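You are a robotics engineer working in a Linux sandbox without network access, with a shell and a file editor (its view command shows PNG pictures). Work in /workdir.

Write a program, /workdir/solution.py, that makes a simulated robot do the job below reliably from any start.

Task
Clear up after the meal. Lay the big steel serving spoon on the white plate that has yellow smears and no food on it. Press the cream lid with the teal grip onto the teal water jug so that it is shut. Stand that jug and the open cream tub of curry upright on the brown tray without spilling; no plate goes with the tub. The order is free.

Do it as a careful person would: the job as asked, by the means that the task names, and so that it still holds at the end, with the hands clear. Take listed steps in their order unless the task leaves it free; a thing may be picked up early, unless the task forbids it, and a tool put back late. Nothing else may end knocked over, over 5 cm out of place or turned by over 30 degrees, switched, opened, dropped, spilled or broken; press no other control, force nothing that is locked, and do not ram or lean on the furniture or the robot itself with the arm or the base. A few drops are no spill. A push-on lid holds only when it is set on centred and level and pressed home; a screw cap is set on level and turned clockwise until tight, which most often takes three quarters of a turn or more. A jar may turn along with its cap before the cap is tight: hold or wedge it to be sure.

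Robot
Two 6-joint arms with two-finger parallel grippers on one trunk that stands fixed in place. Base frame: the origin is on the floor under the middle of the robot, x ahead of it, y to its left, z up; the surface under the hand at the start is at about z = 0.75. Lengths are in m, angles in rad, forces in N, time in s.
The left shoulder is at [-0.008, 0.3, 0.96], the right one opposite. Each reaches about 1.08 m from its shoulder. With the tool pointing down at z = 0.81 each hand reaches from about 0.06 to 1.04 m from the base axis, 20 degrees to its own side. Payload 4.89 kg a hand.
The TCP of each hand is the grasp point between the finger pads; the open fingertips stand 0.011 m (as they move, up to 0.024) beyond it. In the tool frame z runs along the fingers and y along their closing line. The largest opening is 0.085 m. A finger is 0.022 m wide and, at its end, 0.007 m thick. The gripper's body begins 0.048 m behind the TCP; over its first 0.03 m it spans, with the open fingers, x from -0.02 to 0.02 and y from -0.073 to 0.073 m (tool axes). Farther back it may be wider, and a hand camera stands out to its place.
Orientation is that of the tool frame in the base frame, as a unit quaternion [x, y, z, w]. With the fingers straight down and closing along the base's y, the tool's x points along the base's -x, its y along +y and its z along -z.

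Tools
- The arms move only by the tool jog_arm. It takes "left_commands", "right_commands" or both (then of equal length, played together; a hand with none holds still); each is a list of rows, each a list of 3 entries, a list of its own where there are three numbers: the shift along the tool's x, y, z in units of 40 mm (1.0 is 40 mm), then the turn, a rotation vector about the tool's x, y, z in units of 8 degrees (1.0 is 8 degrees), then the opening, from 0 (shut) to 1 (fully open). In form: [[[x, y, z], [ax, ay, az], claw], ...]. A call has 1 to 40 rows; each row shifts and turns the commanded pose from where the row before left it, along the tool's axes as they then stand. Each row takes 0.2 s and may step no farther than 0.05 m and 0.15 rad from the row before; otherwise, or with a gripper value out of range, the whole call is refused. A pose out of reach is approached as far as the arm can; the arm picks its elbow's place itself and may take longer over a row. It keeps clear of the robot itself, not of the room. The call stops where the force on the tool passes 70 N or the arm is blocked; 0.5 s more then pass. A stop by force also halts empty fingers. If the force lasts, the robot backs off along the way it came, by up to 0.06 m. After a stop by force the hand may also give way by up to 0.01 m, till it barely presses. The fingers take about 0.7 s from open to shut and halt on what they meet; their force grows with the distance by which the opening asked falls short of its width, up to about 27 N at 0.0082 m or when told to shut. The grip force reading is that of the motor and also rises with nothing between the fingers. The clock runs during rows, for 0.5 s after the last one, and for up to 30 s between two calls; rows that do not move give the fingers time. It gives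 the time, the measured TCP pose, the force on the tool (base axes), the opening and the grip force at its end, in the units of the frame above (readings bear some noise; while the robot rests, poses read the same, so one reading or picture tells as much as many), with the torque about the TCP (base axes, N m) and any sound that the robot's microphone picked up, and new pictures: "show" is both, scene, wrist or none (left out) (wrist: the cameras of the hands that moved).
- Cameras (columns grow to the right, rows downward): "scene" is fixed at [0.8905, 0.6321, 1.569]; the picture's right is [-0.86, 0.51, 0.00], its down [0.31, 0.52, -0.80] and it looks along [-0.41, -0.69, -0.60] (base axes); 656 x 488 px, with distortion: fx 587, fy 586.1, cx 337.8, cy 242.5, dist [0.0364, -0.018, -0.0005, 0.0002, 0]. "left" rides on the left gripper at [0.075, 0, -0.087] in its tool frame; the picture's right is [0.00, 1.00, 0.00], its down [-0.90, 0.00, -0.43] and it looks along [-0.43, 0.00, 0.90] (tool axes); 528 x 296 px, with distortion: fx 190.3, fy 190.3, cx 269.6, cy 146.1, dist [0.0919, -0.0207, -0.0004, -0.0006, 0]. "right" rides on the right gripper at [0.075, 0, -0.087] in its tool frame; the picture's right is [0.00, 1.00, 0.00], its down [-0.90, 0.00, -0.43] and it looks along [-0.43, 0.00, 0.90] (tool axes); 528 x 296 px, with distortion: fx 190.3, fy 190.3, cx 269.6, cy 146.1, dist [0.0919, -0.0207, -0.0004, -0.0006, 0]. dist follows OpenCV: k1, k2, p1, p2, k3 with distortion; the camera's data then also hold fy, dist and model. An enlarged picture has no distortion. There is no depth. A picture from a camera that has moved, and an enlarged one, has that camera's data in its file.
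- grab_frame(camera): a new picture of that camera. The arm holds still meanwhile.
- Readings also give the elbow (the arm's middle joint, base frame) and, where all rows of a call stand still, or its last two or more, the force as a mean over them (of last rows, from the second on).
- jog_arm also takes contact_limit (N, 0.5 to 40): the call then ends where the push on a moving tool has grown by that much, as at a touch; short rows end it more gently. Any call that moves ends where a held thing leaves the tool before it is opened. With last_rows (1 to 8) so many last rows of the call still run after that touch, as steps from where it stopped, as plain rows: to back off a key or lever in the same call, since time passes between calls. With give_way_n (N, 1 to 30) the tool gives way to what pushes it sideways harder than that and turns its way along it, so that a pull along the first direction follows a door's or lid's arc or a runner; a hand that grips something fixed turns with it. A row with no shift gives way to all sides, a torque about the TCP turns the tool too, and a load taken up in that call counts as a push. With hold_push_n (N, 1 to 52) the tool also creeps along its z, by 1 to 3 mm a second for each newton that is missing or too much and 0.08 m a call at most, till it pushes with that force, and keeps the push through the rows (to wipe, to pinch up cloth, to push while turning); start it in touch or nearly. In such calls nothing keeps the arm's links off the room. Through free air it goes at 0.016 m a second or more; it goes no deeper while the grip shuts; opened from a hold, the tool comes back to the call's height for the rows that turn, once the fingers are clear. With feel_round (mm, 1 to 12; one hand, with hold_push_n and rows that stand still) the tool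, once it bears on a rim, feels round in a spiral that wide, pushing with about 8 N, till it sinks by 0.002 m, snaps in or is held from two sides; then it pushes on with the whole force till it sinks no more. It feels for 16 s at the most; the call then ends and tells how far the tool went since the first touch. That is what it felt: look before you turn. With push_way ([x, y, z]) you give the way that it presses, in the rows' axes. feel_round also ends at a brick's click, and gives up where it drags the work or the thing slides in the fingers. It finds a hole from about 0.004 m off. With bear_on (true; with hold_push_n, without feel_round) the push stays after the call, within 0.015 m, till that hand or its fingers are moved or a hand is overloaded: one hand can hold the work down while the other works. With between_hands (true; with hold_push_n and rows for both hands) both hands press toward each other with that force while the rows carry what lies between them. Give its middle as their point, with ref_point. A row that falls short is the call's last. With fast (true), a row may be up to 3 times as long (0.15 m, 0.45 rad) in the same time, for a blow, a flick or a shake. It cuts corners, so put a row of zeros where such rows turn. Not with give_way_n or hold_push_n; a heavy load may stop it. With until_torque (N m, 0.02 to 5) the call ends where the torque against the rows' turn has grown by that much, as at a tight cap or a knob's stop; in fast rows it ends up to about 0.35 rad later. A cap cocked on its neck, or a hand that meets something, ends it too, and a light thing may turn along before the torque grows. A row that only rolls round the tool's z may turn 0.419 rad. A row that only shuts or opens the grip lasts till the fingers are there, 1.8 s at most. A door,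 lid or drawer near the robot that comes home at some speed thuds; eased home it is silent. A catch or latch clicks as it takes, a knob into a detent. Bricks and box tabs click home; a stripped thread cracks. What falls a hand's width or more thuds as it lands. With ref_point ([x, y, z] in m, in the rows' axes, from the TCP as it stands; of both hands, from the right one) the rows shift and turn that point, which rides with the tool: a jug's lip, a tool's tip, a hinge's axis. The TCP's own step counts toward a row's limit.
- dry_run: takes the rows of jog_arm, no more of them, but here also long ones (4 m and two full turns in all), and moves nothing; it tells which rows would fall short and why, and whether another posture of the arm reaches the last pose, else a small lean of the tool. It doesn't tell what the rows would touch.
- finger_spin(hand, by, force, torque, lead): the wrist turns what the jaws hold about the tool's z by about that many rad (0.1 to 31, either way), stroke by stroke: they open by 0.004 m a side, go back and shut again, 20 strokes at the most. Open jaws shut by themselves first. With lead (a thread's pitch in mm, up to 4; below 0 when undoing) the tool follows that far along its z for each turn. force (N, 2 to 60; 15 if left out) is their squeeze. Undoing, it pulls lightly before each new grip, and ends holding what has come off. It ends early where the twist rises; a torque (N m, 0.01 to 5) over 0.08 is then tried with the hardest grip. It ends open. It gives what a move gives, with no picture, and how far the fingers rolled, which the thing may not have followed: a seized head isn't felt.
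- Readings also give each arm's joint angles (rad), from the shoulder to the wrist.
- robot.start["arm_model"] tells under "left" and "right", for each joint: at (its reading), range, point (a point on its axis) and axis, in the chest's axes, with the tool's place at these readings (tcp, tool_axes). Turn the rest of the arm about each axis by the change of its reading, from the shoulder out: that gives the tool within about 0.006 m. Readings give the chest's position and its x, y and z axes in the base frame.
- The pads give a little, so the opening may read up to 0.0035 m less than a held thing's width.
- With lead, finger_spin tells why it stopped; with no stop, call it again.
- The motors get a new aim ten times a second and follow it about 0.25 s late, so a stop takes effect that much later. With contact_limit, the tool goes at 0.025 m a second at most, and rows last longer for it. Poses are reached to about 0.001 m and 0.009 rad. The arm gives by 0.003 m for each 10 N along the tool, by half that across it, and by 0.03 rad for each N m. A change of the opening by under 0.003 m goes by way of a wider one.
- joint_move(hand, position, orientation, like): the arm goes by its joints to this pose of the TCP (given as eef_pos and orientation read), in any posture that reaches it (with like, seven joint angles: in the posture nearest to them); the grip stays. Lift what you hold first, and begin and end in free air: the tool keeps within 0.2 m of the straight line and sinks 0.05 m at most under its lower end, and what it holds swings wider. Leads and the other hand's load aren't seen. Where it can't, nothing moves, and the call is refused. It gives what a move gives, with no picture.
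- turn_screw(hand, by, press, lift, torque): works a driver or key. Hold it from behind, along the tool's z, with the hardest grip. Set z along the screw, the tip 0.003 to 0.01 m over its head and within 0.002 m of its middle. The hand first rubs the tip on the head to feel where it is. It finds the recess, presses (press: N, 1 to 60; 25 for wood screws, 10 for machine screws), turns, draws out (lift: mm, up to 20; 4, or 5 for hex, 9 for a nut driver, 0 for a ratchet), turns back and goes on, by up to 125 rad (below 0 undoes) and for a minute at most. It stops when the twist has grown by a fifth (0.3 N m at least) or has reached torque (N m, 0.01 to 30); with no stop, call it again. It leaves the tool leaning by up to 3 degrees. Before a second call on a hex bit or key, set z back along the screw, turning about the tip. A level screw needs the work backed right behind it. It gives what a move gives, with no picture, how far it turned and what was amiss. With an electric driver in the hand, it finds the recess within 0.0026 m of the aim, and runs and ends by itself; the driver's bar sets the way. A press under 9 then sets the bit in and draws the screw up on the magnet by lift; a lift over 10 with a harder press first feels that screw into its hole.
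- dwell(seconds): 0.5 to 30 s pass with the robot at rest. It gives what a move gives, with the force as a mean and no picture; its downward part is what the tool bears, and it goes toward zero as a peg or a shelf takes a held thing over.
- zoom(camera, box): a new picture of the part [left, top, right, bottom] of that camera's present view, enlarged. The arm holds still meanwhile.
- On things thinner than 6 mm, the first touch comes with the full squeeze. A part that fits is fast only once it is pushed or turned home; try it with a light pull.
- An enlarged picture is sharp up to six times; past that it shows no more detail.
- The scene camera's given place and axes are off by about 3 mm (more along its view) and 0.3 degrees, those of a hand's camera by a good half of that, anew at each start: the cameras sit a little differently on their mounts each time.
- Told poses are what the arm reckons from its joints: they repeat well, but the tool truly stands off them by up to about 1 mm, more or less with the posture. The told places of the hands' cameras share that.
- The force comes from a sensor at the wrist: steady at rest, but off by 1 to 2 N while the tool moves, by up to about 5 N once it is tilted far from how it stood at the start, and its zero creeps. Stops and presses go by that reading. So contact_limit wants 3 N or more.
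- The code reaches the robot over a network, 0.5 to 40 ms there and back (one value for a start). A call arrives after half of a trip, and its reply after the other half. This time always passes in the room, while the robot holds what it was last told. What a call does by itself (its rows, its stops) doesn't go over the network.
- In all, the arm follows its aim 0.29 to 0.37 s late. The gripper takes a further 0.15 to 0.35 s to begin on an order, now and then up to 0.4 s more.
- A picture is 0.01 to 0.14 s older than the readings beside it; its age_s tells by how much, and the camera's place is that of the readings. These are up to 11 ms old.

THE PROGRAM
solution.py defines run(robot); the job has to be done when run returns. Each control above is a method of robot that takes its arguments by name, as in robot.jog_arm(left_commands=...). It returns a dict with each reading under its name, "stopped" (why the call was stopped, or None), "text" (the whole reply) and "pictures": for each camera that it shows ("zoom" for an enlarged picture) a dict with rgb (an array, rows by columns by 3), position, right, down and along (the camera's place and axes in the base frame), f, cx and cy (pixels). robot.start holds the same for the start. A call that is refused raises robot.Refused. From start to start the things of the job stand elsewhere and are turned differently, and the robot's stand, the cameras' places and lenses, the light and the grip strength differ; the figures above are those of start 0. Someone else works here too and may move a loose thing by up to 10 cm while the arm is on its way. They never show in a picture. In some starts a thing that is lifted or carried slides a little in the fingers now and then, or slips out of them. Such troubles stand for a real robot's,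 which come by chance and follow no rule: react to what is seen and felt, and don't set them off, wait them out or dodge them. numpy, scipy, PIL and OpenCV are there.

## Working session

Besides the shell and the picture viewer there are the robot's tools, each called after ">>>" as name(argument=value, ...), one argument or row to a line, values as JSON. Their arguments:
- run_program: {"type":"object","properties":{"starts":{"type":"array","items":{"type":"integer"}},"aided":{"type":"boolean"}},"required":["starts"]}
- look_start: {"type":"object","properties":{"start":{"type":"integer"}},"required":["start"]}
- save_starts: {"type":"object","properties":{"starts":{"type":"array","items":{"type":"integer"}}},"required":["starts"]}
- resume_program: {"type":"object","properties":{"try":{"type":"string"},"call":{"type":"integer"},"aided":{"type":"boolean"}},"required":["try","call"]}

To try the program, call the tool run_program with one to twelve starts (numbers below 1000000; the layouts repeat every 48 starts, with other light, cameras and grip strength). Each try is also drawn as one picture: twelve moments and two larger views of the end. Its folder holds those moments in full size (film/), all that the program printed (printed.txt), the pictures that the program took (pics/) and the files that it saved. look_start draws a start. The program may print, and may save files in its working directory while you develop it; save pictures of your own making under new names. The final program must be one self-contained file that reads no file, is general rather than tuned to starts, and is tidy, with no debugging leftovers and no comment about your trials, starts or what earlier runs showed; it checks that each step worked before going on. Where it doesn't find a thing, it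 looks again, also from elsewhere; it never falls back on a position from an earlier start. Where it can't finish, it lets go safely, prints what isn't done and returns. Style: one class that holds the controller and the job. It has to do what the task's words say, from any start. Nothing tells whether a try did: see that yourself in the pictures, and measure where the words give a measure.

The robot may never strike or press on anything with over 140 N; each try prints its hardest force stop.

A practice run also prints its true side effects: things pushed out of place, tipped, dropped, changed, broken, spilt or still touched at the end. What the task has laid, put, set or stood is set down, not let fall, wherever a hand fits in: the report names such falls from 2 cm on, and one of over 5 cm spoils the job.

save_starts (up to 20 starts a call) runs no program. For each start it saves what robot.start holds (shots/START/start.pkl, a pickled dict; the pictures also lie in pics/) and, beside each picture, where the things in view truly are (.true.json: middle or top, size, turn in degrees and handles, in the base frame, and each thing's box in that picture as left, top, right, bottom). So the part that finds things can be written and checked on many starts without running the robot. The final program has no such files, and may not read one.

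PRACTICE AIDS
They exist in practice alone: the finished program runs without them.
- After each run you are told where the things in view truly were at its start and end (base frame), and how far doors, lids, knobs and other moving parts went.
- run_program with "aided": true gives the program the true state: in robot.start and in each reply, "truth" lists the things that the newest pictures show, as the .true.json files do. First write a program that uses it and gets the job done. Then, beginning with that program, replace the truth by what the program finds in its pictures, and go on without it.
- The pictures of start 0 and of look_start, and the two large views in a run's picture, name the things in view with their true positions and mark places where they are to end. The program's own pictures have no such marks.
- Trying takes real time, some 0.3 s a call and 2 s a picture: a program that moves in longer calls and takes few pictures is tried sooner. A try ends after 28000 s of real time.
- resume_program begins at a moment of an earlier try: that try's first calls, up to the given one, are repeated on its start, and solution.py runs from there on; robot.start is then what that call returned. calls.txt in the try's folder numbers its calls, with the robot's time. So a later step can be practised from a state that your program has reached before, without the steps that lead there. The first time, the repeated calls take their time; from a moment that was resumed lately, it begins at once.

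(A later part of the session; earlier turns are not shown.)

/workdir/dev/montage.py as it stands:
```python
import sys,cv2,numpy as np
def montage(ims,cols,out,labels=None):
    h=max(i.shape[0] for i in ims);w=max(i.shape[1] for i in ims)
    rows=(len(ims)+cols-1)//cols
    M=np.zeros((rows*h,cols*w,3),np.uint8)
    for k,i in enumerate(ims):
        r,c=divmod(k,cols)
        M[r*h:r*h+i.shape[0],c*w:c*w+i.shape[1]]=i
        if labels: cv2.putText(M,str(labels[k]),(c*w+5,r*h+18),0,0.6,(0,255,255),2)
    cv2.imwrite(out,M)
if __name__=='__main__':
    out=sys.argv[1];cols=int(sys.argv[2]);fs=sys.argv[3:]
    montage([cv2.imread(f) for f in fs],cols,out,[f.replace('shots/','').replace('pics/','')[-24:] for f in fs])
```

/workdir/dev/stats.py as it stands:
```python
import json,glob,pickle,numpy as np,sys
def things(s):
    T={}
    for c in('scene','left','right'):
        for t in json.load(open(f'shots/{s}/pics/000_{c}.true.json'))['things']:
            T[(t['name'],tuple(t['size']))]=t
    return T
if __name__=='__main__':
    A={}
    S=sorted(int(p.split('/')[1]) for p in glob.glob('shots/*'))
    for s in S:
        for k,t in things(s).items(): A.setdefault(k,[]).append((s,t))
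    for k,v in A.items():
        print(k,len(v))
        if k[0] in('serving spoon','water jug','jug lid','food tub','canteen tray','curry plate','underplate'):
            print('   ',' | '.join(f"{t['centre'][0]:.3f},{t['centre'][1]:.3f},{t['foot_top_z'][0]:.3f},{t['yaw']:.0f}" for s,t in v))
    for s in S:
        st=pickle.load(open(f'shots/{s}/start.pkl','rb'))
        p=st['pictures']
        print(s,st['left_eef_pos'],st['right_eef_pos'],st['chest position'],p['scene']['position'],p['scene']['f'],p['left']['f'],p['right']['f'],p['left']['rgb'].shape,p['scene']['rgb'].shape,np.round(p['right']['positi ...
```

```bash
cd /workdir && sed -i "s/T\[(t\['name'\],tuple(t\['size'\]))\]=t/T[(t['name'],tuple(t.get('size',())))]=t/" dev/stats.py && python3 dev/stats.py; grep -ho '{"name"[^{]*}' shots/*/pics/*.true.json | grep -v size | head -5
```

```text
('serving spoon', (0.208, 0.055, 0.011)) 20
    0.717,-0.157,0.770,-125 | 0.767,-0.107,0.770,-125 | 0.717,-0.107,0.770,-125 | 0.717,-0.107,0.770,-125 | 0.717,-0.157,0.770,-125 | 0.717,-0.057,0.770,-125 | 0.717,-0.157,0.770,-125 | 0.767,-0.057,0.770,-125 | 0.717,-0.107,0.770,-125 | 0.717,-0.107,0.770,-125 | 0.767,-0.107,0.770,-125 | 0.717,-0.107,0.770,-125 | 0.717,-0.057,0.770,-125 | 0.767,-0.107,0.770,-125 | 0.717,-0.157,0.770,-125 | 0.717,-0.057,0.770,-125 | 0.717,-0.157,0.770,-125 | 0.717,-0.157,0.770,-125 | 0.717,-0.157,0.770,-125 | 0.717,-0.107,0.770,-125
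('curry plate', (0.185, 0.185, 0.028)) 20
    0.296,-0.217,0.750,-50 | 0.346,-0.167,0.750,-50 | 0.296,-0.167,0.750,-50 | 0.296,-0.167,0.750,-50 | 0.296,-0.217,0.750,-50 | 0.296,-0.117,0.750,-50 | 0.296,-0.217,0.750,-50 | 0.346,-0.117,0.750,-50 | 0.296,-0.167,0.750,-50 | 0.296,-0.167,0.750,-50 | 0.346,-0.167,0.750,-50 | 0.296,-0.167,0.750,-50 | 0.296,-0.117,0.750,-50 | 0.346,-0.167,0.750,-50 | 0.296,-0.217,0.750,-50 | 0.296,-0.117,0.750,-50 | 0.296,-0.217,0.750,-50 | 0.296,-0.217,0.750,-50 | 0.296,-0.217,0.750,-50 | 0.296,-0.167,0.750,-50
('water jug', (0.229, 0.15, 0.218)) 20
    0.460,-0.314,0.750,28 | 0.510,-0.264,0.750,28 | 0.460,-0.264,0.750,28 | 0.460,-0.264,0.750,28 | 0.460,-0.314,0.750,28 | 0.460,-0.214,0.750,28 | 0.460,-0.314,0.750,28 | 0.510,-0.214,0.750,28 | 0.460,-0.264,0.750,28 | 0.460,-0.264,0.750,28 | 0.510,-0.264,0.750,28 | 0.460,-0.264,0.750,28 | 0.460,-0.214,0.750,28 | 0.510,-0.264,0.750,28 | 0.460,-0.314,0.750,28 | 0.460,-0.214,0.750,28 | 0.460,-0.314,0.750,28 | 0.460,-0.314,0.750,28 | 0.460,-0.314,0.750,28 | 0.460,-0.264,0.750,28
('canteen tray', (0.43, 0.32, 0.022)) 20
    0.514,0.174,0.750,179 | 0.558,0.251,0.750,-178 | 0.519,0.223,0.750,178 | 0.568,0.219,0.750,0 | 0.472,0.201,0.750,-11 | 0.498,0.342,0.750,-179 | 0.602,0.172,0.750,-177 | 0.490,0.310,0.750,-168 | 0.552,0.254,0.750,174 | 0.518,0.270,0.750,-170 | 0.558,0.261,0.750,-175 | 0.516,0.290,0.750,7 | 0.528,0.301,0.750,1 | 0.632,0.223,0.750,179 | 0.519,0.216,0.750,-164 | 0.516,0.278,0.750,180 | 0.504,0.197,0.750,178 | 0.558,0.217,0.750,-176 | 0.593,0.216,0.750,-178 | 0.533,0.261,0.750,-13
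('food tub', (0.136, 0.127, 0.066)) 20
    0.749,-0.345,0.755,-52 | 0.799,-0.295,0.755,-52 | 0.749,-0.295,0.755,-52 | 0.749,-0.295,0.755,-52 | 0.749,-0.345,0.755,-52 | 0.749,-0.245,0.755,-52 | 0.749,-0.345,0.755,-52 | 0.799,-0.245,0.755,-52 | 0.749,-0.295,0.755,-52 | 0.749,-0.295,0.755,-52 | 0.799,-0.295,0.755,-52 | 0.749,-0.295,0.755,-52 | 0.749,-0.245,0.755,-52 | 0.799,-0.295,0.755,-52 | 0.749,-0.345,0.755,-52 | 0.749,-0.245,0.755,-52 | 0.749,-0.345,0.755,-52 | 0.749,-0.345,0.755,-52 | 0.749,-0.345,0.755,-52 | 0.749,-0.295,0.755,-52
('jug lid', (0.162, 0.162, 0.032)) 20
    0.551,-0.470,0.981,2 | 0.601,-0.420,0.981,2 | 0.551,-0.420,0.981,2 | 0.551,-0.420,0.981,2 | 0.551,-0.470,0.981,2 | 0.551,-0.370,0.981,2 | 0.551,-0.470,0.981,2 | 0.601,-0.370,0.981,2 | 0.551,-0.420,0.981,2 | 0.551,-0.420,0.981,2 | 0.601,-0.420,0.981,2 | 0.551,-0.420,0.981,2 | 0.551,-0.370,0.981,2 | 0.601,-0.420,0.981,2 | 0.551,-0.470,0.981,2 | 0.551,-0.370,0.981,2 | 0.551,-0.470,0.981,2 | 0.551,-0.470,0.981,2 | 0.551,-0.470,0.981,2 | 0.551,-0.420,0.981,2
('water jug', (0.241, 0.166, 0.239)) 20
    0.529,-0.471,0.750,2 | 0.579,-0.421,0.750,2 | 0.529,-0.421,0.750,2 | 0.529,-0.421,0.750,2 | 0.529,-0.471,0.750,2 | 0.529,-0.371,0.750,2 | 0.529,-0.471,0.750,2 | 0.579,-0.371,0.750,2 | 0.529,-0.421,0.750,2 | 0.529,-0.421,0.750,2 | 0.579,-0.421,0.750,2 | 0.529,-0.421,0.750,2 | 0.529,-0.371,0.750,2 | 0.579,-0.421,0.750,2 | 0.529,-0.471,0.750,2 | 0.529,-0.371,0.750,2 | 0.529,-0.471,0.750,2 | 0.529,-0.471,0.750,2 | 0.529,-0.471,0.750,2 | 0.529,-0.421,0.750,2
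('jug lid', (0.182, 0.149, 0.029)) 15
    0.470,-0.106,0.750,-90 | 0.520,-0.056,0.750,-90 | 0.470,-0.056,0.750,-90 | 0.470,-0.106,0.750,-90 | 0.470,-0.006,0.750,-90 | 0.470,-0.106,0.750,-90 | 0.520,-0.006,0.750,-90 | 0.470,-0.056,0.750,-90 | 0.470,-0.056,0.750,-90 | 0.520,-0.056,0.750,-90 | 0.470,-0.106,0.750,-90 | 0.470,-0.006,0.750,-90 | 0.470,-0.106,0.750,-90 | 0.470,-0.106,0.750,-90 | 0.470,-0.056,0.750,-90
('potato piece', (0.037, 0.031, 0.036)) 14
('chicken piece', (0.032, 0.025, 0.034)) 9
('toothpick holder', (0.029, 0.029, 0.062)) 8
('chicken piece', (0.042, 0.025, 0.036)) 9
('chicken scrap', (0.026, 0.012, 0.007)) 11
('underplate', (0.185, 0.185, 0.028)) 8
    0.752,-0.341,0.750,-70 | 0.752,-0.341,0.750,-70 | 0.752,-0.241,0.750,-70 | 0.802,-0.291,0.750,-70 | 0.752,-0.291,0.750,-70 | 0.752,-0.241,0.750,-70 | 0.752,-0.341,0.750,-70 | 0.752,-0.341,0.750,-70
('chicken bone', (0.033, 0.006, 0.006)) 9
('holder cap', (0.029, 0.029, 0.011)) 2
('chicken scrap', (0.026, 0.022, 0.011)) 8
('chicken scrap', (0.023, 0.01, 0.008)) 5
('flatbread piece', ()) 2
('bread plate', (0.185, 0.185, 0.028)) 4
('yoghurt plate', (0.185, 0.185, 0.028)) 4
('tub lid', (0.148, 0.139, 0.009)) 2
0 [0.4732, 0.029, 1.1009] [0.6151, -0.4634, 1.1285] [-0.0001, -0.0002, 0.96] [0.8905 0.6321 1.569 ] 587.0 190.3 190.3 (296, 528, 3) (488, 656, 3) [-0.074 -0.001  0.087] [ 0.43  0.   -0.9 ] radial
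1 [0.5556, 0.0737, 1.1036] [0.5477, -0.4243, 1.1831] [0.0002, -0.0, 0.9601] [ 1.646  -0.1677  1.7414] 659.6 190.3 190.3 (296, 528, 3) (488, 656, 3) [-0.075  0.001  0.087] [ 0.43 -0.   -0.9 ] radial
2 [0.4702, 0.0644, 1.1892] [0.4797, -0.2891, 1.1317] [-0.0002, -0.0001, 0.9599] [1.4601 0.3717 1.854 ] 659.6 190.3 190.3 (296, 528, 3) (488, 656, 3) [-0.074 -0.     0.087] [ 0.43  0.   -0.9 ] radial
3 [0.4663, 0.0859, 1.1926] [0.5913, -0.4005, 1.1891] [-0.0, -0.0, 0.96] [ 1.0533 -0.2418  1.7726] 474.4 190.3 190.3 (296, 528, 3) (488, 656, 3) [-0.076  0.     0.087] [ 0.43 -0.   -0.9 ] radial
4 [0.4742, 0.0129, 1.1195] [0.6417, -0.4238, 1.1153] [-0.0, 0.0, 0.96] [ 1.0842 -0.2767  1.7793] 490.1 190.3 190.3 (296, 528, 3) (488, 656, 3) [-0.075  0.001  0.087] [ 0.43 -0.   -0.9 ] radial
5 [0.5124, 0.2263, 1.1264] [0.5051, -0.2423, 1.1266] [-0.0001, 0.0, 0.9599] [ 0.7428 -0.5577  1.7437] 428.8 190.3 190.3 (296, 528, 3) (488, 656, 3) [-0.075 -0.001  0.087] [ 0.43  0.   -0.9 ] radial
6 [0.4713, 0.0565, 1.1332] [0.476, -0.4153, 1.1893] [0.0001, -0.0, 0.9602] [1.1585 0.397  1.5871] 562.1 190.3 190.3 (296, 528, 3) (488, 656, 3) [-0.076 -0.     0.087] [ 0.43  0.   -0.9 ] radial
7 [0.4606, 0.114, 1.1885] [0.5727, -0.2909, 1.1637] [-0.0, -0.0, 0.9598] [ 1.0934 -0.3854  1.7128] 470.2 190.3 190.3 (296, 528, 3) (488, 656, 3) [-0.075 -0.001  0.087] [ 0.43 -0.   -0.9 ] radial
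8 [0.4671, 0.0809, 1.1781] [0.4908, -0.2707, 1.2043] [-0.0, -0.0002, 0.9598] [ 0.7319 -0.7267  1.6305] 456.9 190.3 190.3 (296, 528, 3) (488, 656, 3) [-0.075 -0.     0.087] [ 0.43  0.   -0.9 ] radial
9 [0.4692, 0.0692, 1.1364] [0.4886, -0.2744, 1.1044] [-0.0001, 0.0, 0.96] [ 1.0366 -0.3601  1.7623] 441.1 190.3 190.3 (296, 528, 3) (488, 656, 3) [-0.075  0.001  0.087] [ 0.43  0.   -0.9 ] radial
10 [0.6004, 0.1346, 1.104] [0.5946, -0.4051, 1.1137] [0.0001, 0.0001, 0.9599] [ 1.341  -0.2968  2.0448] 659.6 190.3 190.3 (296, 528, 3) (488, 656, 3) [-0.075 -0.     0.087] [ 0.43 -0.   -0.9 ] radial
11 [0.5354, 0.1651, 1.1562] [0.5602, -0.35, 1.1266] [-0.0, 0.0, 0.96] [1.6229 0.2107 1.7614] 659.6 190.3 190.3 (296, 528, 3) (488, 656, 3) [-0.075 -0.001  0.087] [ 0.43 -0.   -0.9 ] radial
12 [0.5207, 0.2074, 1.2072] [0.6096, -0.3587, 1.1612] [0.0001, -0.0001, 0.9601] [ 1.0101 -0.2727  1.7803] 462.2 190.3 190.3 (296, 528, 3) (488, 656, 3) [-0.075  0.001  0.087] [ 0.43 -0.   -0.9 ] radial
13 [0.5326, 0.1753, 1.1637] [0.5819, -0.3617, 1.1907] [-0.0, -0.0, 0.96] [ 1.122  -0.0666  1.7988] 521.1 190.3 190.3 (296, 528, 3) (488, 656, 3) [-0.075  0.     0.086] [ 0.43 -0.   -0.9 ] radial
14 [0.4643, 0.0943, 1.1646] [0.5794, -0.4699, 1.1199] [-0.0, -0.0001, 0.96] [ 1.0016 -0.3147  1.8227] 474.2 190.3 190.3 (296, 528, 3) (488, 656, 3) [-0.076  0.     0.087] [ 0.43  0.   -0.9 ] radial
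15 [0.547, 0.1236, 1.1429] [0.5156, -0.2191, 1.1195] [-0.0001, 0.0, 0.9599] [ 1.1015 -0.1013  1.7658] 494.9 190.3 190.3 (296, 528, 3) (488, 656, 3) [-0.075  0.001  0.087] [ 0.43  0.   -0.9 ] radial
16 [0.4678, 0.0794, 1.1524] [0.5244, -0.4166, 1.136] [-0.0001, -0.0001, 0.9601] [ 1.3097 -0.2554  2.051 ] 659.6 190.3 190.3 (296, 528, 3) (488, 656, 3) [-0.075  0.001  0.087] [ 0.43 -0.   -0.9 ] radial
17 [0.4737, 0.0174, 1.158] [0.4472, -0.3379, 1.2027] [-0.0, -0.0001, 0.9599] [ 0.5874 -0.7751  1.6708] 495.4 190.3 190.3 (296, 528, 3) (488, 656, 3) [-0.075 -0.001  0.087] [ 0.43  0.   -0.9 ] radial
18 [0.4643, 0.0968, 1.1935] [0.5408, -0.3755, 1.1775] [0.0, 0.0003, 0.9598] [ 1.076  -0.0145  1.8191] 532.4 190.3 190.3 (296, 528, 3) (488, 656, 3) [-0.075 -0.001  0.087] [ 0.43 -0.   -0.9 ] radial
19 [0.5545, 0.0819, 1.1021] [0.4924, -0.385, 1.1925] [-0.0, 0.0, 0.9598] [ 0.8206 -0.5443  1.768 ] 424.1 190.3 190.3 (296, 528, 3) (488, 656, 3) [-0.075  0.     0.087] [ 0.43 -0.   -0.9 ] radial
{"name": "flatbread piece", "centre": [0.715, -0.092, 0.758], "corners": [[0.768, -0.101, 0.757], [0.769, -0.074, 0.758], [0.664, -0.078, 0.768], [0.693, -0.135, 0.757]], "top_z": 0.769, "box": [187, 138, 224, 175]}
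{"name": "flatbread piece", "centre": [0.715, -0.092, 0.758], "corners": [[0.768, -0.101, 0.757], [0.769, -0.074, 0.758], [0.664, -0.078, 0.768], [0.693, -0.135, 0.757]], "top_z": 0.769, "box": [371, 134, 405, 164]}
{"name": "flatbread piece", "centre": [0.715, -0.092, 0.758], "corners": [[0.768, -0.101, 0.757], [0.769, -0.074, 0.758], [0.664, -0.078, 0.768], [0.693, -0.135, 0.757]], "top_z": 0.769, "box": [316, 325, 362, 371]}
{"name": "flatbread piece", "centre": [0.665, -0.092, 0.758], "corners": [[0.718, -0.101, 0.757], [0.719, -0.074, 0.758], [0.614, -0.078, 0.768], [0.643, -0.135, 0.757]], "top_z": 0.769, "box": [178, 120, 218, 160]}
{"name": "flatbread piece", "centre": [0.665, -0.092, 0.758], "corners": [[0.718, -0.101, 0.757], [0.719, -0.074, 0.758], [0.614, -0.078, 0.768], [0.643, -0.135, 0.757]], "top_z": 0.769, "box": [356, 130, 388, 163]}
```

```bash
cd /workdir && cat > dev/base.py <<'E'
import numpy as np, cv2, time
from scipy.spatial.transform import Rotation as Rot
np.set_printoptions(precision=4,suppress=True,linewidth=150)
def down(yaw=0., pitch=0., roll=0.):
    """yaw: heading of the tool's -x (deg); pitch tilts the fingers towards the heading"""
    R0=np.diag([-1.,1.,-1.])
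    return Rot.from_euler('z',yaw,degrees=True).as_matrix()@Rot.from_euler('y',-pitch,degrees=True).as_matrix()@Rot.from_euler('x',roll,degrees=True).as_matrix()@R0
class B:
    def __init__(s,robot):
        s.r=robot; s.s=robot.start; s.claw={h:(1.0 if robot.start[h+'_gripper_width']>0.08 else 0.) for h in('left','right')}; s.truth={}
        s.upd(robot.start)
    def upd(s,r):
        if 'left_eef_pos' in r: s.s=r
        t=r.get('truth')
        if t:
            if isinstance(t,dict): t=t.get('things',[])
            for k in t:
                s.truth[(k['name'],k.get('size',[0])[0])]=k
        return r
    def pose(s,h): return np.array(s.s[h+'_eef_pos']),Rot.from_quat(s.s[h+'_orientation']).as_matrix()
    def rows(s,h,p,R,n,claw):
        p0,R0=s.pose(h)
        if p is None:p=p0
        if R is None:R=R0
        rv=Rot.from_matrix(R0.T@R).as_rotvec()/n; dp=(np.array(p)-p0)/n
        out=[];Rc=R0
        for i in range(n):
            out.append([list(Rc.T@dp/0.04),list(rv/np.radians(8)),claw]); Rc=Rc@Rot.from_rotvec(rv).as_matrix()
        return out
    def count(s,h,p,R,step,rs):
        p0,R0=s.pose(h)
        d=0 if p is None else np.linalg.norm(np.array(p)-p0); a=0 if R is None else Rot.from_matrix(R0.T@R).magnitude()
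        return max(1,int(np.ceil(max(d/step,a/rs))))
    def move(s,h,p=None,R=None,claw=None,step=0.04,rs=0.14,**kw):
        if claw is not None: s.claw[h]=claw
        n=min(40,s.count(h,p,R,step,rs))
        r=s.upd(s.r.jog_arm(**{h+'_commands':s.rows(h,p,R,n,s.claw[h])},**kw))
        s.log(h,p); return r
    def move2(s,pl,Rl,pr,Rr,step=0.04,rs=0.14,**kw):
        n=min(40,max(s.count('left',pl,Rl,step,rs),s.count('right',pr,Rr,step,rs)))
        r=s.upd(s.r.jog_arm(left_commands=s.rows('left',pl,Rl,n,s.claw['left']),right_commands=s.rows('right',pr,Rr,n,s.claw['right']),**kw))
        s.log('left',pl);s.log('right',pr); return r
    def grip(s,h,claw,n=1):
        s.claw[h]=claw
        r=s.upd(s.r.jog_arm(**{h+'_commands':[[[0,0,0],[0,0,0],claw]]*n})); s.log(h); return r
    def log(s,h,p=None):
        r=s.s
        print(f"t={r['time']} {h} pos={r[h+'_eef_pos']} err={None if p is None else np.array(r[h+'_eef_pos'])-p} F={r[h+'_force']} M={r[h+'_moment']} w={r[h+'_gripper_width']} gf={r[h+'_gripper_force']} stop={r['stopped']}", [l for l in r['text'].split('\n') if 'sound' in l or 'heard' in l])
    def pic(s,c): return s.upd(s.r.grab_frame(camera=c))['pictures'][c]
    def zoom(s,c,box): return s.upd(s.r.zoom(camera=c,box=[int(b) for b in box]))['pictures']['zoom']
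    def zoom_at(s,c,cam,P,rad):
        d=np.array(P)-cam['position']; z=d@cam['along']; u=cam['cx']+cam['f']*(d@cam['right'])/z; v=cam['cy']+cam['f']*(d@cam['down'])/z; k=cam['f']*rad/z
        H,W=cam['rgb'].shape[:2]
        return s.zoom(c,[max(0,u-k),max(0,v-k),min(W,u+k),min(H,v+k)])
    def cam_at(s,h,target,dist,yaw,elev):
        """put the hand camera so that it looks at target from dist, heading yaw, looking down by elev"""
        R=down(yaw,(90-elev)-25.5)
        along=R@np.array([-0.4305,0,0.9026])
        c=np.array(target)-dist*along
        return s.move(h,c-R@np.array([0.075,0,-0.087]),R)
    def T(s,name,size=None):
        for (n,z),t in s.truth.items():
            if n==name and(size is None or abs(z-size)<0.003): return t
E
cat dev/base.py > solution.py; cat >> solution.py <<'E'
def run(robot):
    b=B(robot)
    print(type(robot.start['truth']), str(robot.start['truth'])[:300])
    t=time.time()
    r=b.move2([0.4,0.45,1.2],down(0),[0.3,-0.6,1.25],down(0)); print(r['text'], r.keys())
    sc=b.pic('scene')
    for n,s,rad in(('serving spoon',None,0.13),('jug lid',0.182,0.11),('water jug',0.229,0.17),('food tub',None,0.11),('curry plate',None,0.12)):
        z=b.zoom_at('scene',sc,b.T(n,s)['centre'],rad)
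        print({k:(v if k!='rgb' else v.shape) for k,v in z.items()})
    print(b.s['time'])
    r=robot.zoom(camera='right',box=[0,0,528,296]); print(r['text'], r['pictures']['zoom']['rgb'].shape)
    b.cam_at('right',[0.5,-0.2,0.75],0.55,0,90)
    c=b.pic('right')
    b.zoom('right',[116,0,412,296])
    b.zoom_at('right',c,b.T('curry plate')['centre'],0.2)
    b.move('right',[0.3,-0.6,1.25],down(0))
    L=b.T('jug lid',0.182)['centre']
    b.cam_at('left',L,0.30,-90,45)
    c=b.pic('left'); b.zoom_at('left',c,L,0.1)
    b.zoom_at('left',c,b.T('serving spoon')['centre'],0.13)
    b.zoom_at('left',c,b.T('water jug',0.229)['centre'],0.15)
    b.zoom_at('left',c,b.T('food tub')['centre'],0.12)
    print(time.time()-t)
E
```

```text
(no output)
```

>>> run_program(
  starts=[0],
  aided=true,
)

```text
start 0: the program ran to its end; ended at 13 s after 19 calls; force stops 0; side effects: none; picture: runs/002_start0/film.png
truly, at the start (base frame, m): serving spoon middle [0.717, -0.157, 0.78], turned -125.0 degrees; curry plate middle [0.296, -0.217, 0.764], turned -50.0 degrees; water jug middle [0.46, -0.314, 0.859], turned 28.0 degrees; canteen tray middle [0.514, 0.174, 0.761], turned 179.0 degrees; food tub middle [0.749, -0.345, 0.788], turned -52.0 degrees; jug lid middle [0.551, -0.47, 0.997], turned 2.0 degrees; water jug middle [0.529, -0.471, 0.869], turned 2.0 degrees; jug lid middle [0.47, -0.106, 0.764], turned -90.0 degrees; potato piece middle [0.726, -0.347, 0.777], turned -128.0 degrees; chicken piece middle [0.756, -0.366, 0.776], turned -28.0 degrees; toothpick holder middle [0.279, -0.061, 0.764], turned -46.0 degrees; chicken piece middle [0.758, -0.328, 0.777], turned -50.0 degrees; chicken scrap middle [0.63, -0.132, 0.765], turned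 -117.0 degrees; underplate middle [0.752, -0.341, 0.764], turned -70.0 degrees; chicken bone middle [0.645, -0.139, 0.766], turned -142.0 degrees; holder cap middle [0.255, -0.084, 0.764], turned -49.0 degrees
truly, at the end (base frame, m): serving spoon middle [0.717, -0.157, 0.78], turned -125.0 degrees; curry plate middle [0.296, -0.217, 0.764], turned -50.0 degrees; water jug middle [0.46, -0.314, 0.859], turned 28.0 degrees; canteen tray middle [0.514, 0.174, 0.761], turned 179.0 degrees; food tub middle [0.749, -0.345, 0.788], turned -52.0 degrees; jug lid middle [0.47, -0.106, 0.764], turned -90.0 degrees; toothpick holder middle [0.279, -0.061, 0.764], turned -46.0 degrees; chicken scrap middle [0.63, -0.132, 0.765], turned -117.0 degrees; chicken bone middle [0.645, -0.139, 0.766], turned -142.0 degrees; holder cap middle [0.255, -0.084, 0.764], turned -49.0 degrees; chicken scrap middle [0.651, -0.159, 0.767], turned -70.0 degrees; flatbread piece middle [0.665, -0.142, 0.758]; chicken scrap middle [0.672, -0.145, 0.765], turned -105.0 degrees; bread plate middle [0.675, -0.155, 0.764], turned -80.0 degrees; jug lid middle [0.551, -0.47, 0.997], turned 2.0 degrees
turn about the tool's z of: [2.443, -3.491]
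right joints allow a turn about the tool's z of: [4.014, -1.92]
chest position: [-0.0001, -0.0002, 0.96]
chest axes: [[1.0, 0.0, 0.0], [0.0, 1.0, 0.0], [0.0, 0.0, 1.0]] dict_keys(['stopped', 'text', 'time', 'left_eef_pos', 'left_orientation', 'left_force', 'left_moment', 'left_gripper_width', 'left_gripper_force', 'left_joint angles', 'left_elbow', 'right_eef_pos', 'right_orientation', 'right_force', 'right_moment', 'right_gripper_width', 'right_gripper_force', 'right_joint angles', 'right_elbow', "left joints allow a turn about the tool's z of", "right joints allow a turn about the tool's z of", 'chest position', 'chest axes', 'truth', 'pictures'])
{'position': array([0.8905, 0.6321, 1.569 ]), 'right': array([-0.8617,  0.5073,  0.    ]), 'down': array([ 0.3053,  0.5186, -0.7986]), 'along': array([-0.4052, -0.6882, -0.6018]), 'f': 2036.9, 'cx': 797.5, 'cy': -67.6, 'age_s': 0.025, 'rgb': (489, 656, 3)}
{'position': array([0.8905, 0.6321, 1.569 ]), 'right': array([-0.8617,  0.5073,  0.    ]), 'down': array([ 0.3053,  0.5186, -0.7986]), 'along': array([-0.4052, -0.6882, -0.6018]), 'f': 2583.8, 'cx': 355.6, 'cy': -46.4, 'age_s': 0.032, 'rgb': (489, 656, 3)}
{'position': array([0.8905, 0.6321, 1.569 ]), 'right': array([-0.8617,  0.5073,  0.    ]), 'down': array([ 0.3053,  0.5186, -0.7986]), 'along': array([-0.4052, -0.6882, -0.6018]), 'f': 1803.4, 'cx': 485.2, 'cy': 324.1, 'age_s': 0.048, 'rgb': (489, 656, 3)}
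{'position': array([0.8905, 0.6321, 1.569 ]), 'right': array([-0.8617,  0.5073,  0.    ]), 'down': array([ 0.3053,  0.5186, -0.7986]), 'along': array([-0.4052, -0.6882, -0.6018]), 'f': 2658.5, 'cx': 1154.7, 'cy': 83.6, 'age_s': 0.021, 'rgb': (489, 656, 3)}
{'position': array([0.8905, 0.6321, 1.569 ]), 'right': array([-0.8617,  0.5073,  0.    ]), 'down': array([ 0.3053,  0.5186, -0.7986]), 'along': array([-0.4052, -0.6882, -0.6018]), 'f': 2678.9, 'cx': 162.9, 'cy': 203.1, 'age_s': 0.038, 'rgb': (489, 656, 3)}
2.8
1.05 times; it has an f, cx and cy of its own (296, 528, 3)
t=6.2 right pos=[0.5295, -0.2001, 1.1866] err=[-0.0007 -0.0001 -0.0026] F=[-1.2, -0.6, -1.1] M=[0.06, -0.11, -0.01] w=0.0853 gf=0.1 stop=None []
t=9.4 right pos=[0.3011, -0.6004, 1.2498] err=[ 0.0011 -0.0004 -0.0002] F=[-0.3, 0.2, -0.1] M=[-0.02, -0.02, 0.0] w=0.0853 gf=0.1 stop=None []
t=12.8 left pos=[0.4699, 0.0067, 0.9188] err=[-0.0001  0.0003 -0.0004] F=[-0.3, 0.7, 1.0] M=[-0.04, -0.04, 0.02] w=0.0853 gf=0.1 stop=None []
16.502925872802734
```

```bash
cd /workdir && ls -R runs | head -60; cat runs/002_start0/calls.txt | cut -c1-200; head -c 2500 runs/002_start0/printed.txt; cd runs/002_start0/pics; python3 ../../../dev/montage.py ../../../view/a.png 3 $(ls *zoom*.png | head -5)
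```

```text
runs:
002_start0

runs/002_start0:
calls.txt
film
film.png
pics
printed.txt
solution.py

runs/002_start0/film:
00_0s.png
01_0s.png
02_3s.png
03_3s.png
04_3s.png
05_3s.png
06_9s.png
07_9s.png
08_9s.png
09_9s.png
10_13s.png
11_13s.png

runs/002_start0/pics:
000_left.json
000_left.png
000_right.json
000_right.png
000_scene.json
000_scene.png
002_scene.json
002_scene.png
003_zoom.json
003_zoom.png
004_zoom.json
004_zoom.png
005_zoom.json
005_zoom.png
006_zoom.json
006_zoom.png
007_zoom.json
007_zoom.png
008_zoom.json
008_zoom.png
010_right.json
010_right.png
011_zoom.json
011_zoom.png
012_zoom.json
012_zoom.png
016_left.json
016_left.png
017_zoom.json
017_zoom.png
018_zoom.json
018_zoom.png
019_zoom.json
019_zoom.png
1 2.8 s jog_arm
2 2.9 s grab_frame
3 2.9 s zoom
4 3.0 s zoom
5 3.0 s zoom
6 3.0 s zoom
7 3.1 s zoom
8 3.1 s zoom
9 6.2 s jog_arm
10 6.2 s grab_frame
11 6.3 s zoom
12 6.3 s zoom
13 9.4 s jog_arm
14 12.8 s jog_arm
15 12.8 s grab_frame
16 12.9 s zoom
17 12.9 s zoom
18 13.0 s zoom
19 13.0 s zoom
<class 'list'> [{'name': 'serving spoon', 'centre': [0.717, -0.157, 0.78], 'size': [0.208, 0.055, 0.011], 'yaw': -125.0, 'tilt': 2, 'foot_top_z': [0.77, 0.79]}, {'name': 'curry plate', 'centre': [0.296, -0.217, 0.764], 'size': [0.185, 0.185, 0.028], 'yaw': -50.0, 'tilt': 0, 'foot_top_z': [0.75, 0.778]}, {'name': '
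t=2.8 left pos=[0.3991, 0.4506, 1.2002] err=[-0.0009  0.0006  0.0002] F=[0.4, -0.4, 0.9] M=[0.06, 0.06, 0.03] w=0.0853 gf=0.1 stop=None []
t=2.8 right pos=[0.3003, -0.5995, 1.2505] err=[0.0003 0.0005 0.0005] F=[0.6, 0.0, -0.3] M=[0.01, 0.09, -0.01] w=0.0853 gf=0.1 stop=None []
time: 2.8
left_eef_pos: [0.3991, 0.4506, 1.2002]
left_orientation: [0.001, 1.0, -0.003, 0.001]
left_force: [0.4, -0.4, 0.9]
left_moment: [0.06, 0.06, 0.03]
left_gripper_width: 0.0853
left_gripper_force: 0.1
left_joint angles: [-0.497, -0.407, 0.0, 1.742, 1.333, 1.566, -0.499]
left_elbow: [-0.085, 0.3331, 1.3501]
right_eef_pos: [0.3003, -0.5995, 1.2505]
right_orientation: [0.0, 1.0, 0.001, 0.003]
right_force: [0.6, 0.0, -0.3]
right_moment: [0.01, 0.09, -0.01]
right_gripper_width: 0.0853
right_gripper_force: 0.1
right_joint angles: [-1.11, -0.471, 0.0, 1.639, 1.169, 1.566, -1.11]
right_elbow: [-0.0198, -0.2439, 1.339]
left joints allow a turn about the tool's z of: [2.443, -3.491]
right joints allow a turn about the tool's z of: [4.014, -1.92]
chest position: [-0.0001, -0.0002, 0.96]
chest axes: [[1.0, 0.0, 0.0], [0.0, 1.0, 0.0], [0.0, 0.0, 1.0]] dict_keys(['stopped', 'text', 'time', 'left_eef_pos', 'left_orientation', 'left_force', 'left_moment', 'left_gripper_width', 'left_gripper_force', 'left_joint angles', 'left_elbow', 'right_eef_pos', 'right_orientation', 'right_force', 'right_moment', 'right_gripper_width', 'right_gripper_force', 'right_joint angles', 'right_elbow', "left joints allow a turn about the tool's z of", "right joints allow a turn about the tool's z of", 'chest position', 'chest axes', 'truth', 'pictures'])
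{'position': array([0.8905, 0.6321, 1.569 ]), 'right': array([-0.8617,  0.5073,  0.    ]), 'down': array([ 0.3053,  0.5186, -0.7986]), 'along': array([-0.4052, -0.6882, -0.6018]), 'f': 2036.9, 'cx': 797.5, 'cy': -67.6, 'age_s': 0.025, 'rgb': (489, 656, 3)}
{'position': array([0.8905, 0.6321, 1.569 ]), 'right': array([-0.8617,  0.5073,  0.    ]), 'down': array([ 0.3053,  0.5186, -0.7986]), 'along': array([-0.4052, -0.6882, -0.6018]), 'f': 2583.8, 'cx': 355.6, 'cy': -46.4, 'age_s': 0.032, 'rgb': (489, 656, 3)}
{'position': array([0.8905, 0.6321, 1.569 ]), 
```

View /workdir/view/a.png

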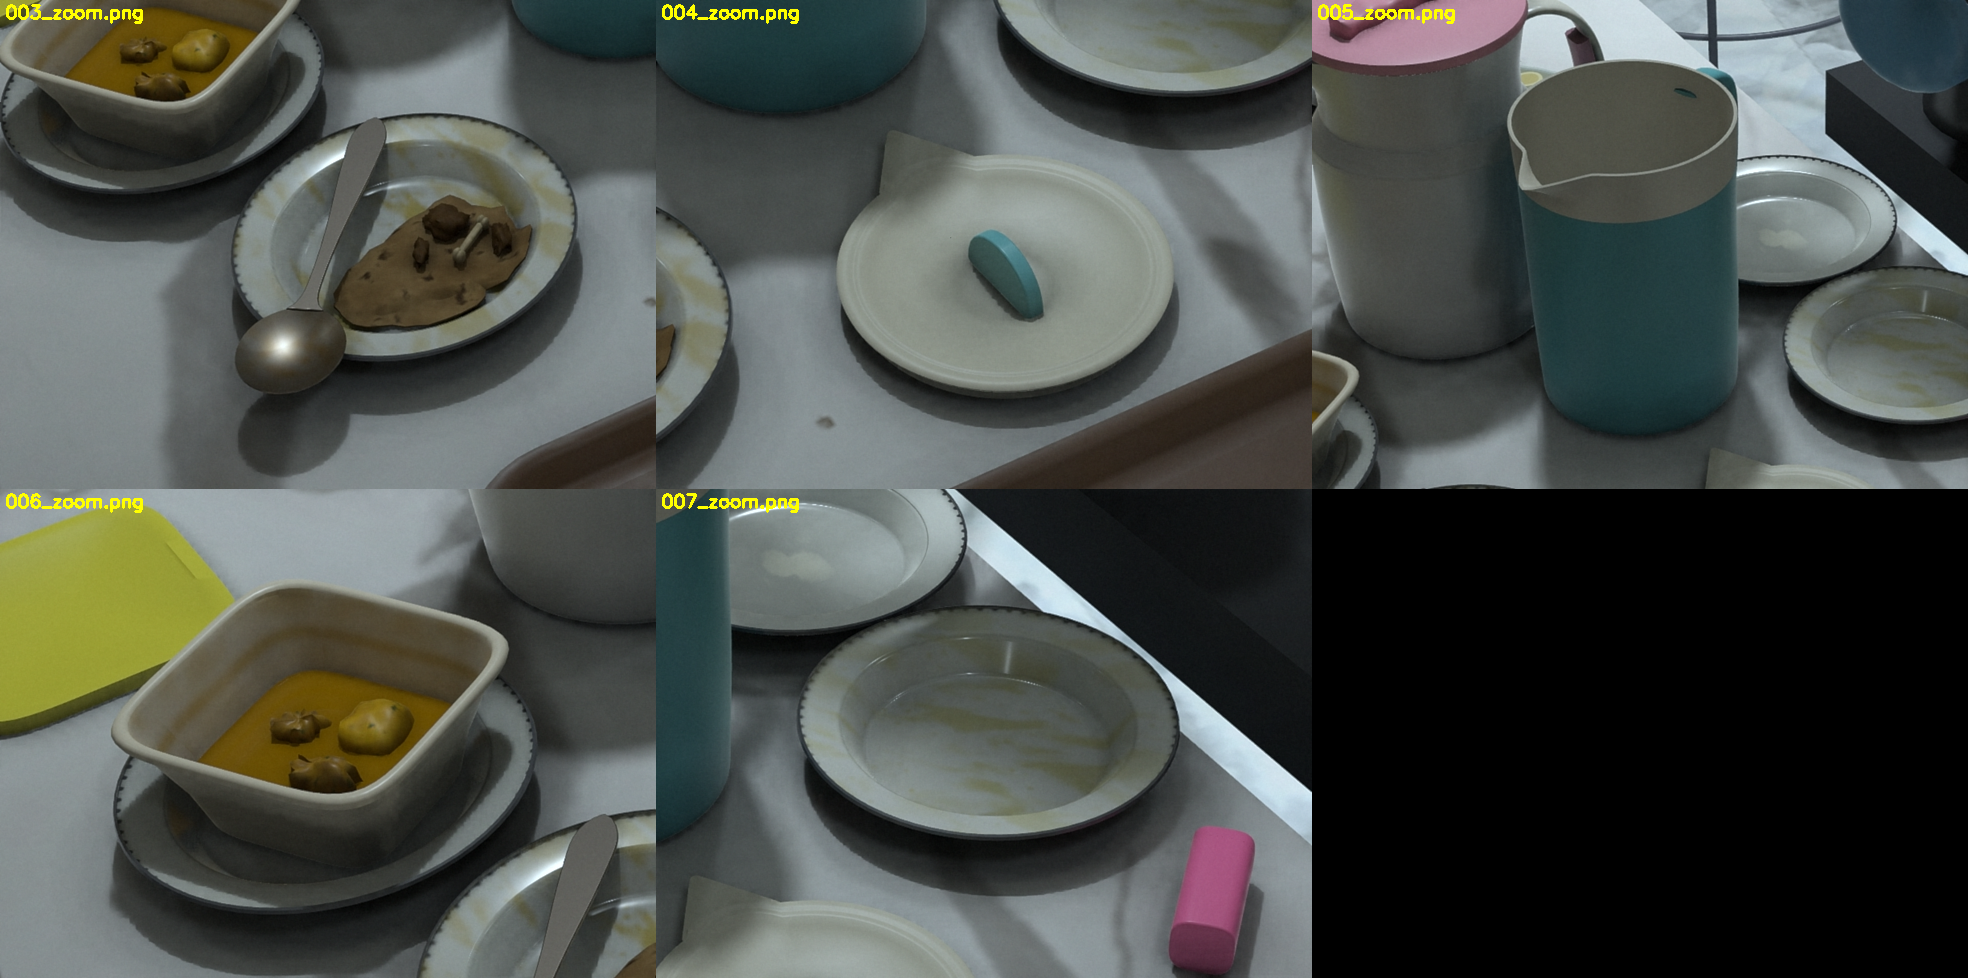

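```bash
cd /workdir/runs/002_start0/pics; python3 ../../../dev/montage.py ../../../view/a.png 3 008_zoom.png 010_right.png 011_zoom.png 012_zoom.png 016_left.png 017_zoom.png 018_zoom.png 019_zoom.png; cat 008_zoom.json 011_zoom.json 012_zoom.json 017_zoom.json; ls
```

```text
{"position": [0.2259, -0.5999, 1.3369], "right": [0.0011, 1.0, 0.0009], "down": [0.9017, -0.0014, 0.4323], "along": [0.4323, 0.0004, -0.9017], "f": 198.9, "cx": 268.2, "cy": 146.1, "age_s": 0.025}{"position": [0.5007, -0.1999, 1.2969], "right": [0.0009, 1.0, -0.0032], "down": [1.0, -0.0009, -0.0044], "along": [-0.0044, -0.0032, -1.0], "f": 198.9, "cx": 268.2, "cy": 146.1, "age_s": 0.035}{"position": [0.5007, -0.2001, 1.2967], "right": [0.0007, 1.0, -0.0025], "down": [1.0, -0.0007, -0.005], "along": [-0.005, -0.0025, -1.0], "f": 411.3, "cx": 276.5, "cy": 298.4, "age_s": 0.042}{"position": [0.4693, 0.1059, 0.9765], "right": [1.0, 0.0038, -0.0001], "down": [0.0027, -0.7105, 0.7037], "along": [0.0025, -0.7037, -0.7105], "f": 448.2, "cx": 264.0, "cy": 147.0, "age_s": 0.049}000_left.json
000_left.png
000_right.json
000_right.png
000_scene.json
000_scene.png
002_scene.json
002_scene.png
003_zoom.json
003_zoom.png
004_zoom.json
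004_zoom.png
005_zoom.json
005_zoom.png
006_zoom.json
006_zoom.png
007_zoom.json
007_zoom.png
008_zoom.json
008_zoom.png
010_right.json
010_right.png
011_zoom.json
011_zoom.png
012_zoom.json
012_zoom.png
016_left.json
016_left.png
017_zoom.json
017_zoom.png
018_zoom.json
018_zoom.png
019_zoom.json
019_zoom.png
020_zoom.json
020_zoom.png
```

View /workdir/view/a.png

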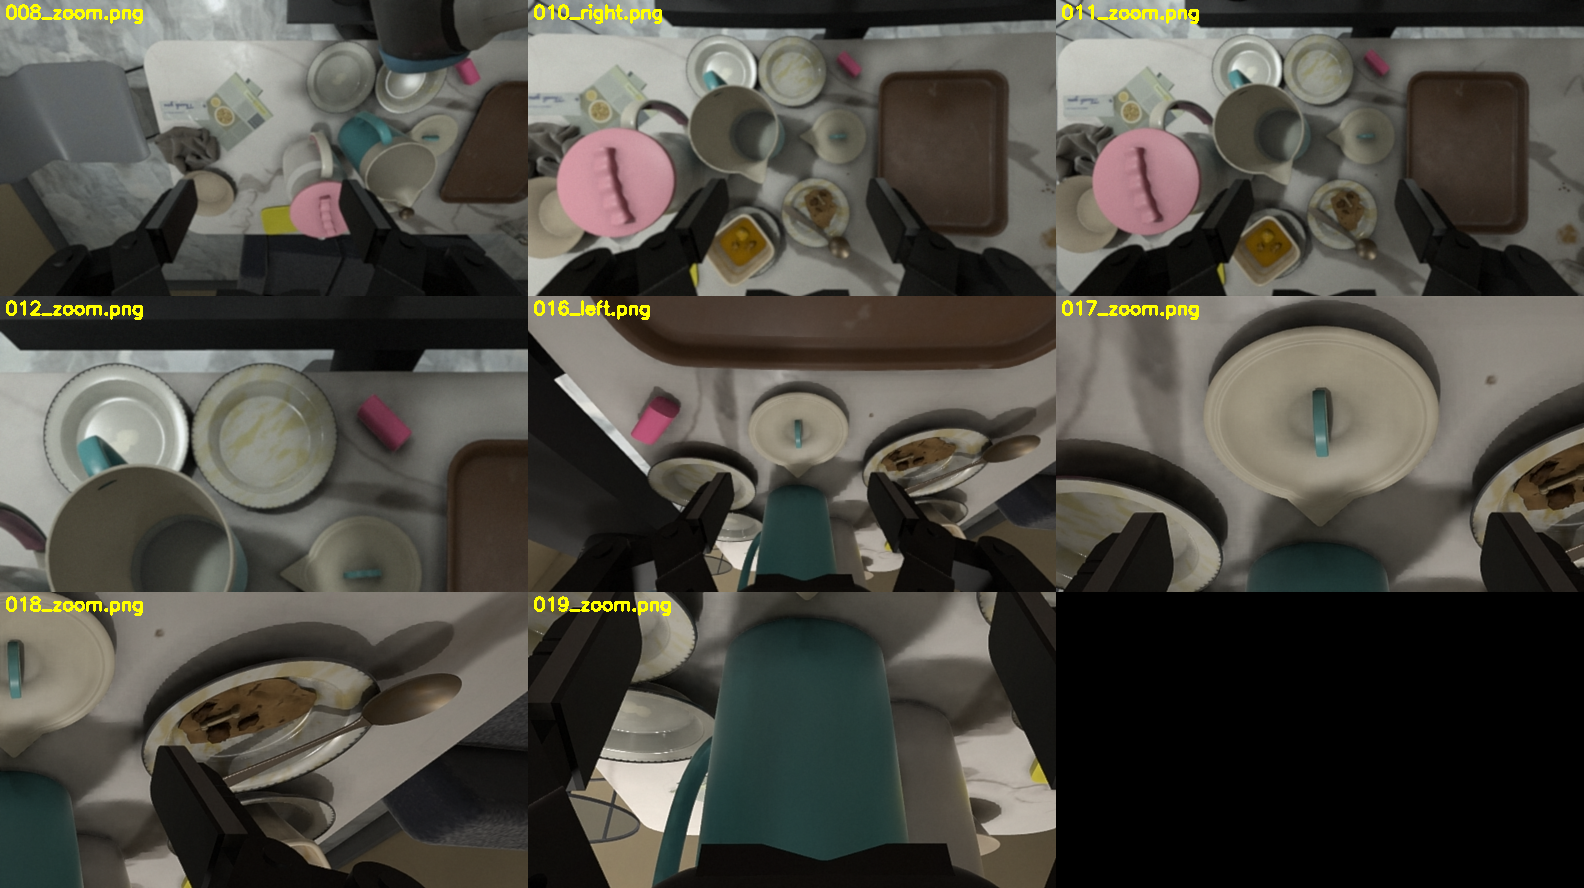

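```bash
cd /workdir && cat dev/base.py > solution.py; cat >> solution.py <<'E'
def d(a): return np.array([np.cos(np.radians(a)),np.sin(np.radians(a)),0])
def Z(p,z): return np.array([p[0],p[1],z])
def run(robot):
    b=B(robot)
    J=b.T('water jug',0.229); ax=np.array(J['centre'])+0.0075*d(J['yaw'])
    sc=robot.start['pictures']['scene']
    a=J['yaw']+90
    g=ax+0.073*d(a)
    b.claw['right']=0.5
    b.move2([0.4,0.45,1.2],down(0),Z(g,1.1),down(a-180))
    c=b.pic('right')
    b.move('right',Z(g,1.0))
    c=b.pic('right')
    b.move('right',Z(g,0.94),contact_limit=8)
    b.grip('right',0)
    b.upd(robot.dwell(seconds=0.5)); b.log('right')
    b.pic('right')
    b.zoom_at('scene',sc,Z(ax,0.9),0.22)
    for z in (0.95,0.96,0.98,1.0):
        b.move('right',Z(g,z),step=0.005)
        b.upd(robot.dwell(seconds=0.5)); b.log('right')
    b.zoom_at('scene',sc,Z(ax,0.9),0.22); b.pic('scene');print(b.T('water jug',0.229))
    b.pic('right')
    b.move('right',Z(g,0.94),step=0.005)
    b.grip('right',0.5)
    b.move('right',Z(g,1.08))
    T=b.T('food tub'); a=T['yaw']+90
    g=np.array(T['centre'])+0.057*d(a)
    b.move('right',Z(g,1.08),down(a-180),claw=0.4)
    b.pic('right')
    b.move('right',Z(g,0.86))
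    b.pic('right')
    b.move('right',Z(g,0.812),contact_limit=8)
    b.grip('right',0)
    b.upd(robot.dwell(seconds=0.5)); b.log('right')
    b.pic('right');b.zoom_at('scene',sc,Z(g,0.82),0.12)
    b.move('right',Z(g,0.86),step=0.005)
    b.upd(robot.dwell(seconds=0.5)); b.log('right')
    b.pic('right');b.zoom_at('scene',sc,Z(g,0.82),0.12);b.pic('scene');print(b.T('food tub'))
    b.move('right',Z(g,0.812),step=0.005)
    b.grip('right',0.4)
    b.move('right',Z(g,1.0))
E
```

```text
(no output)
```

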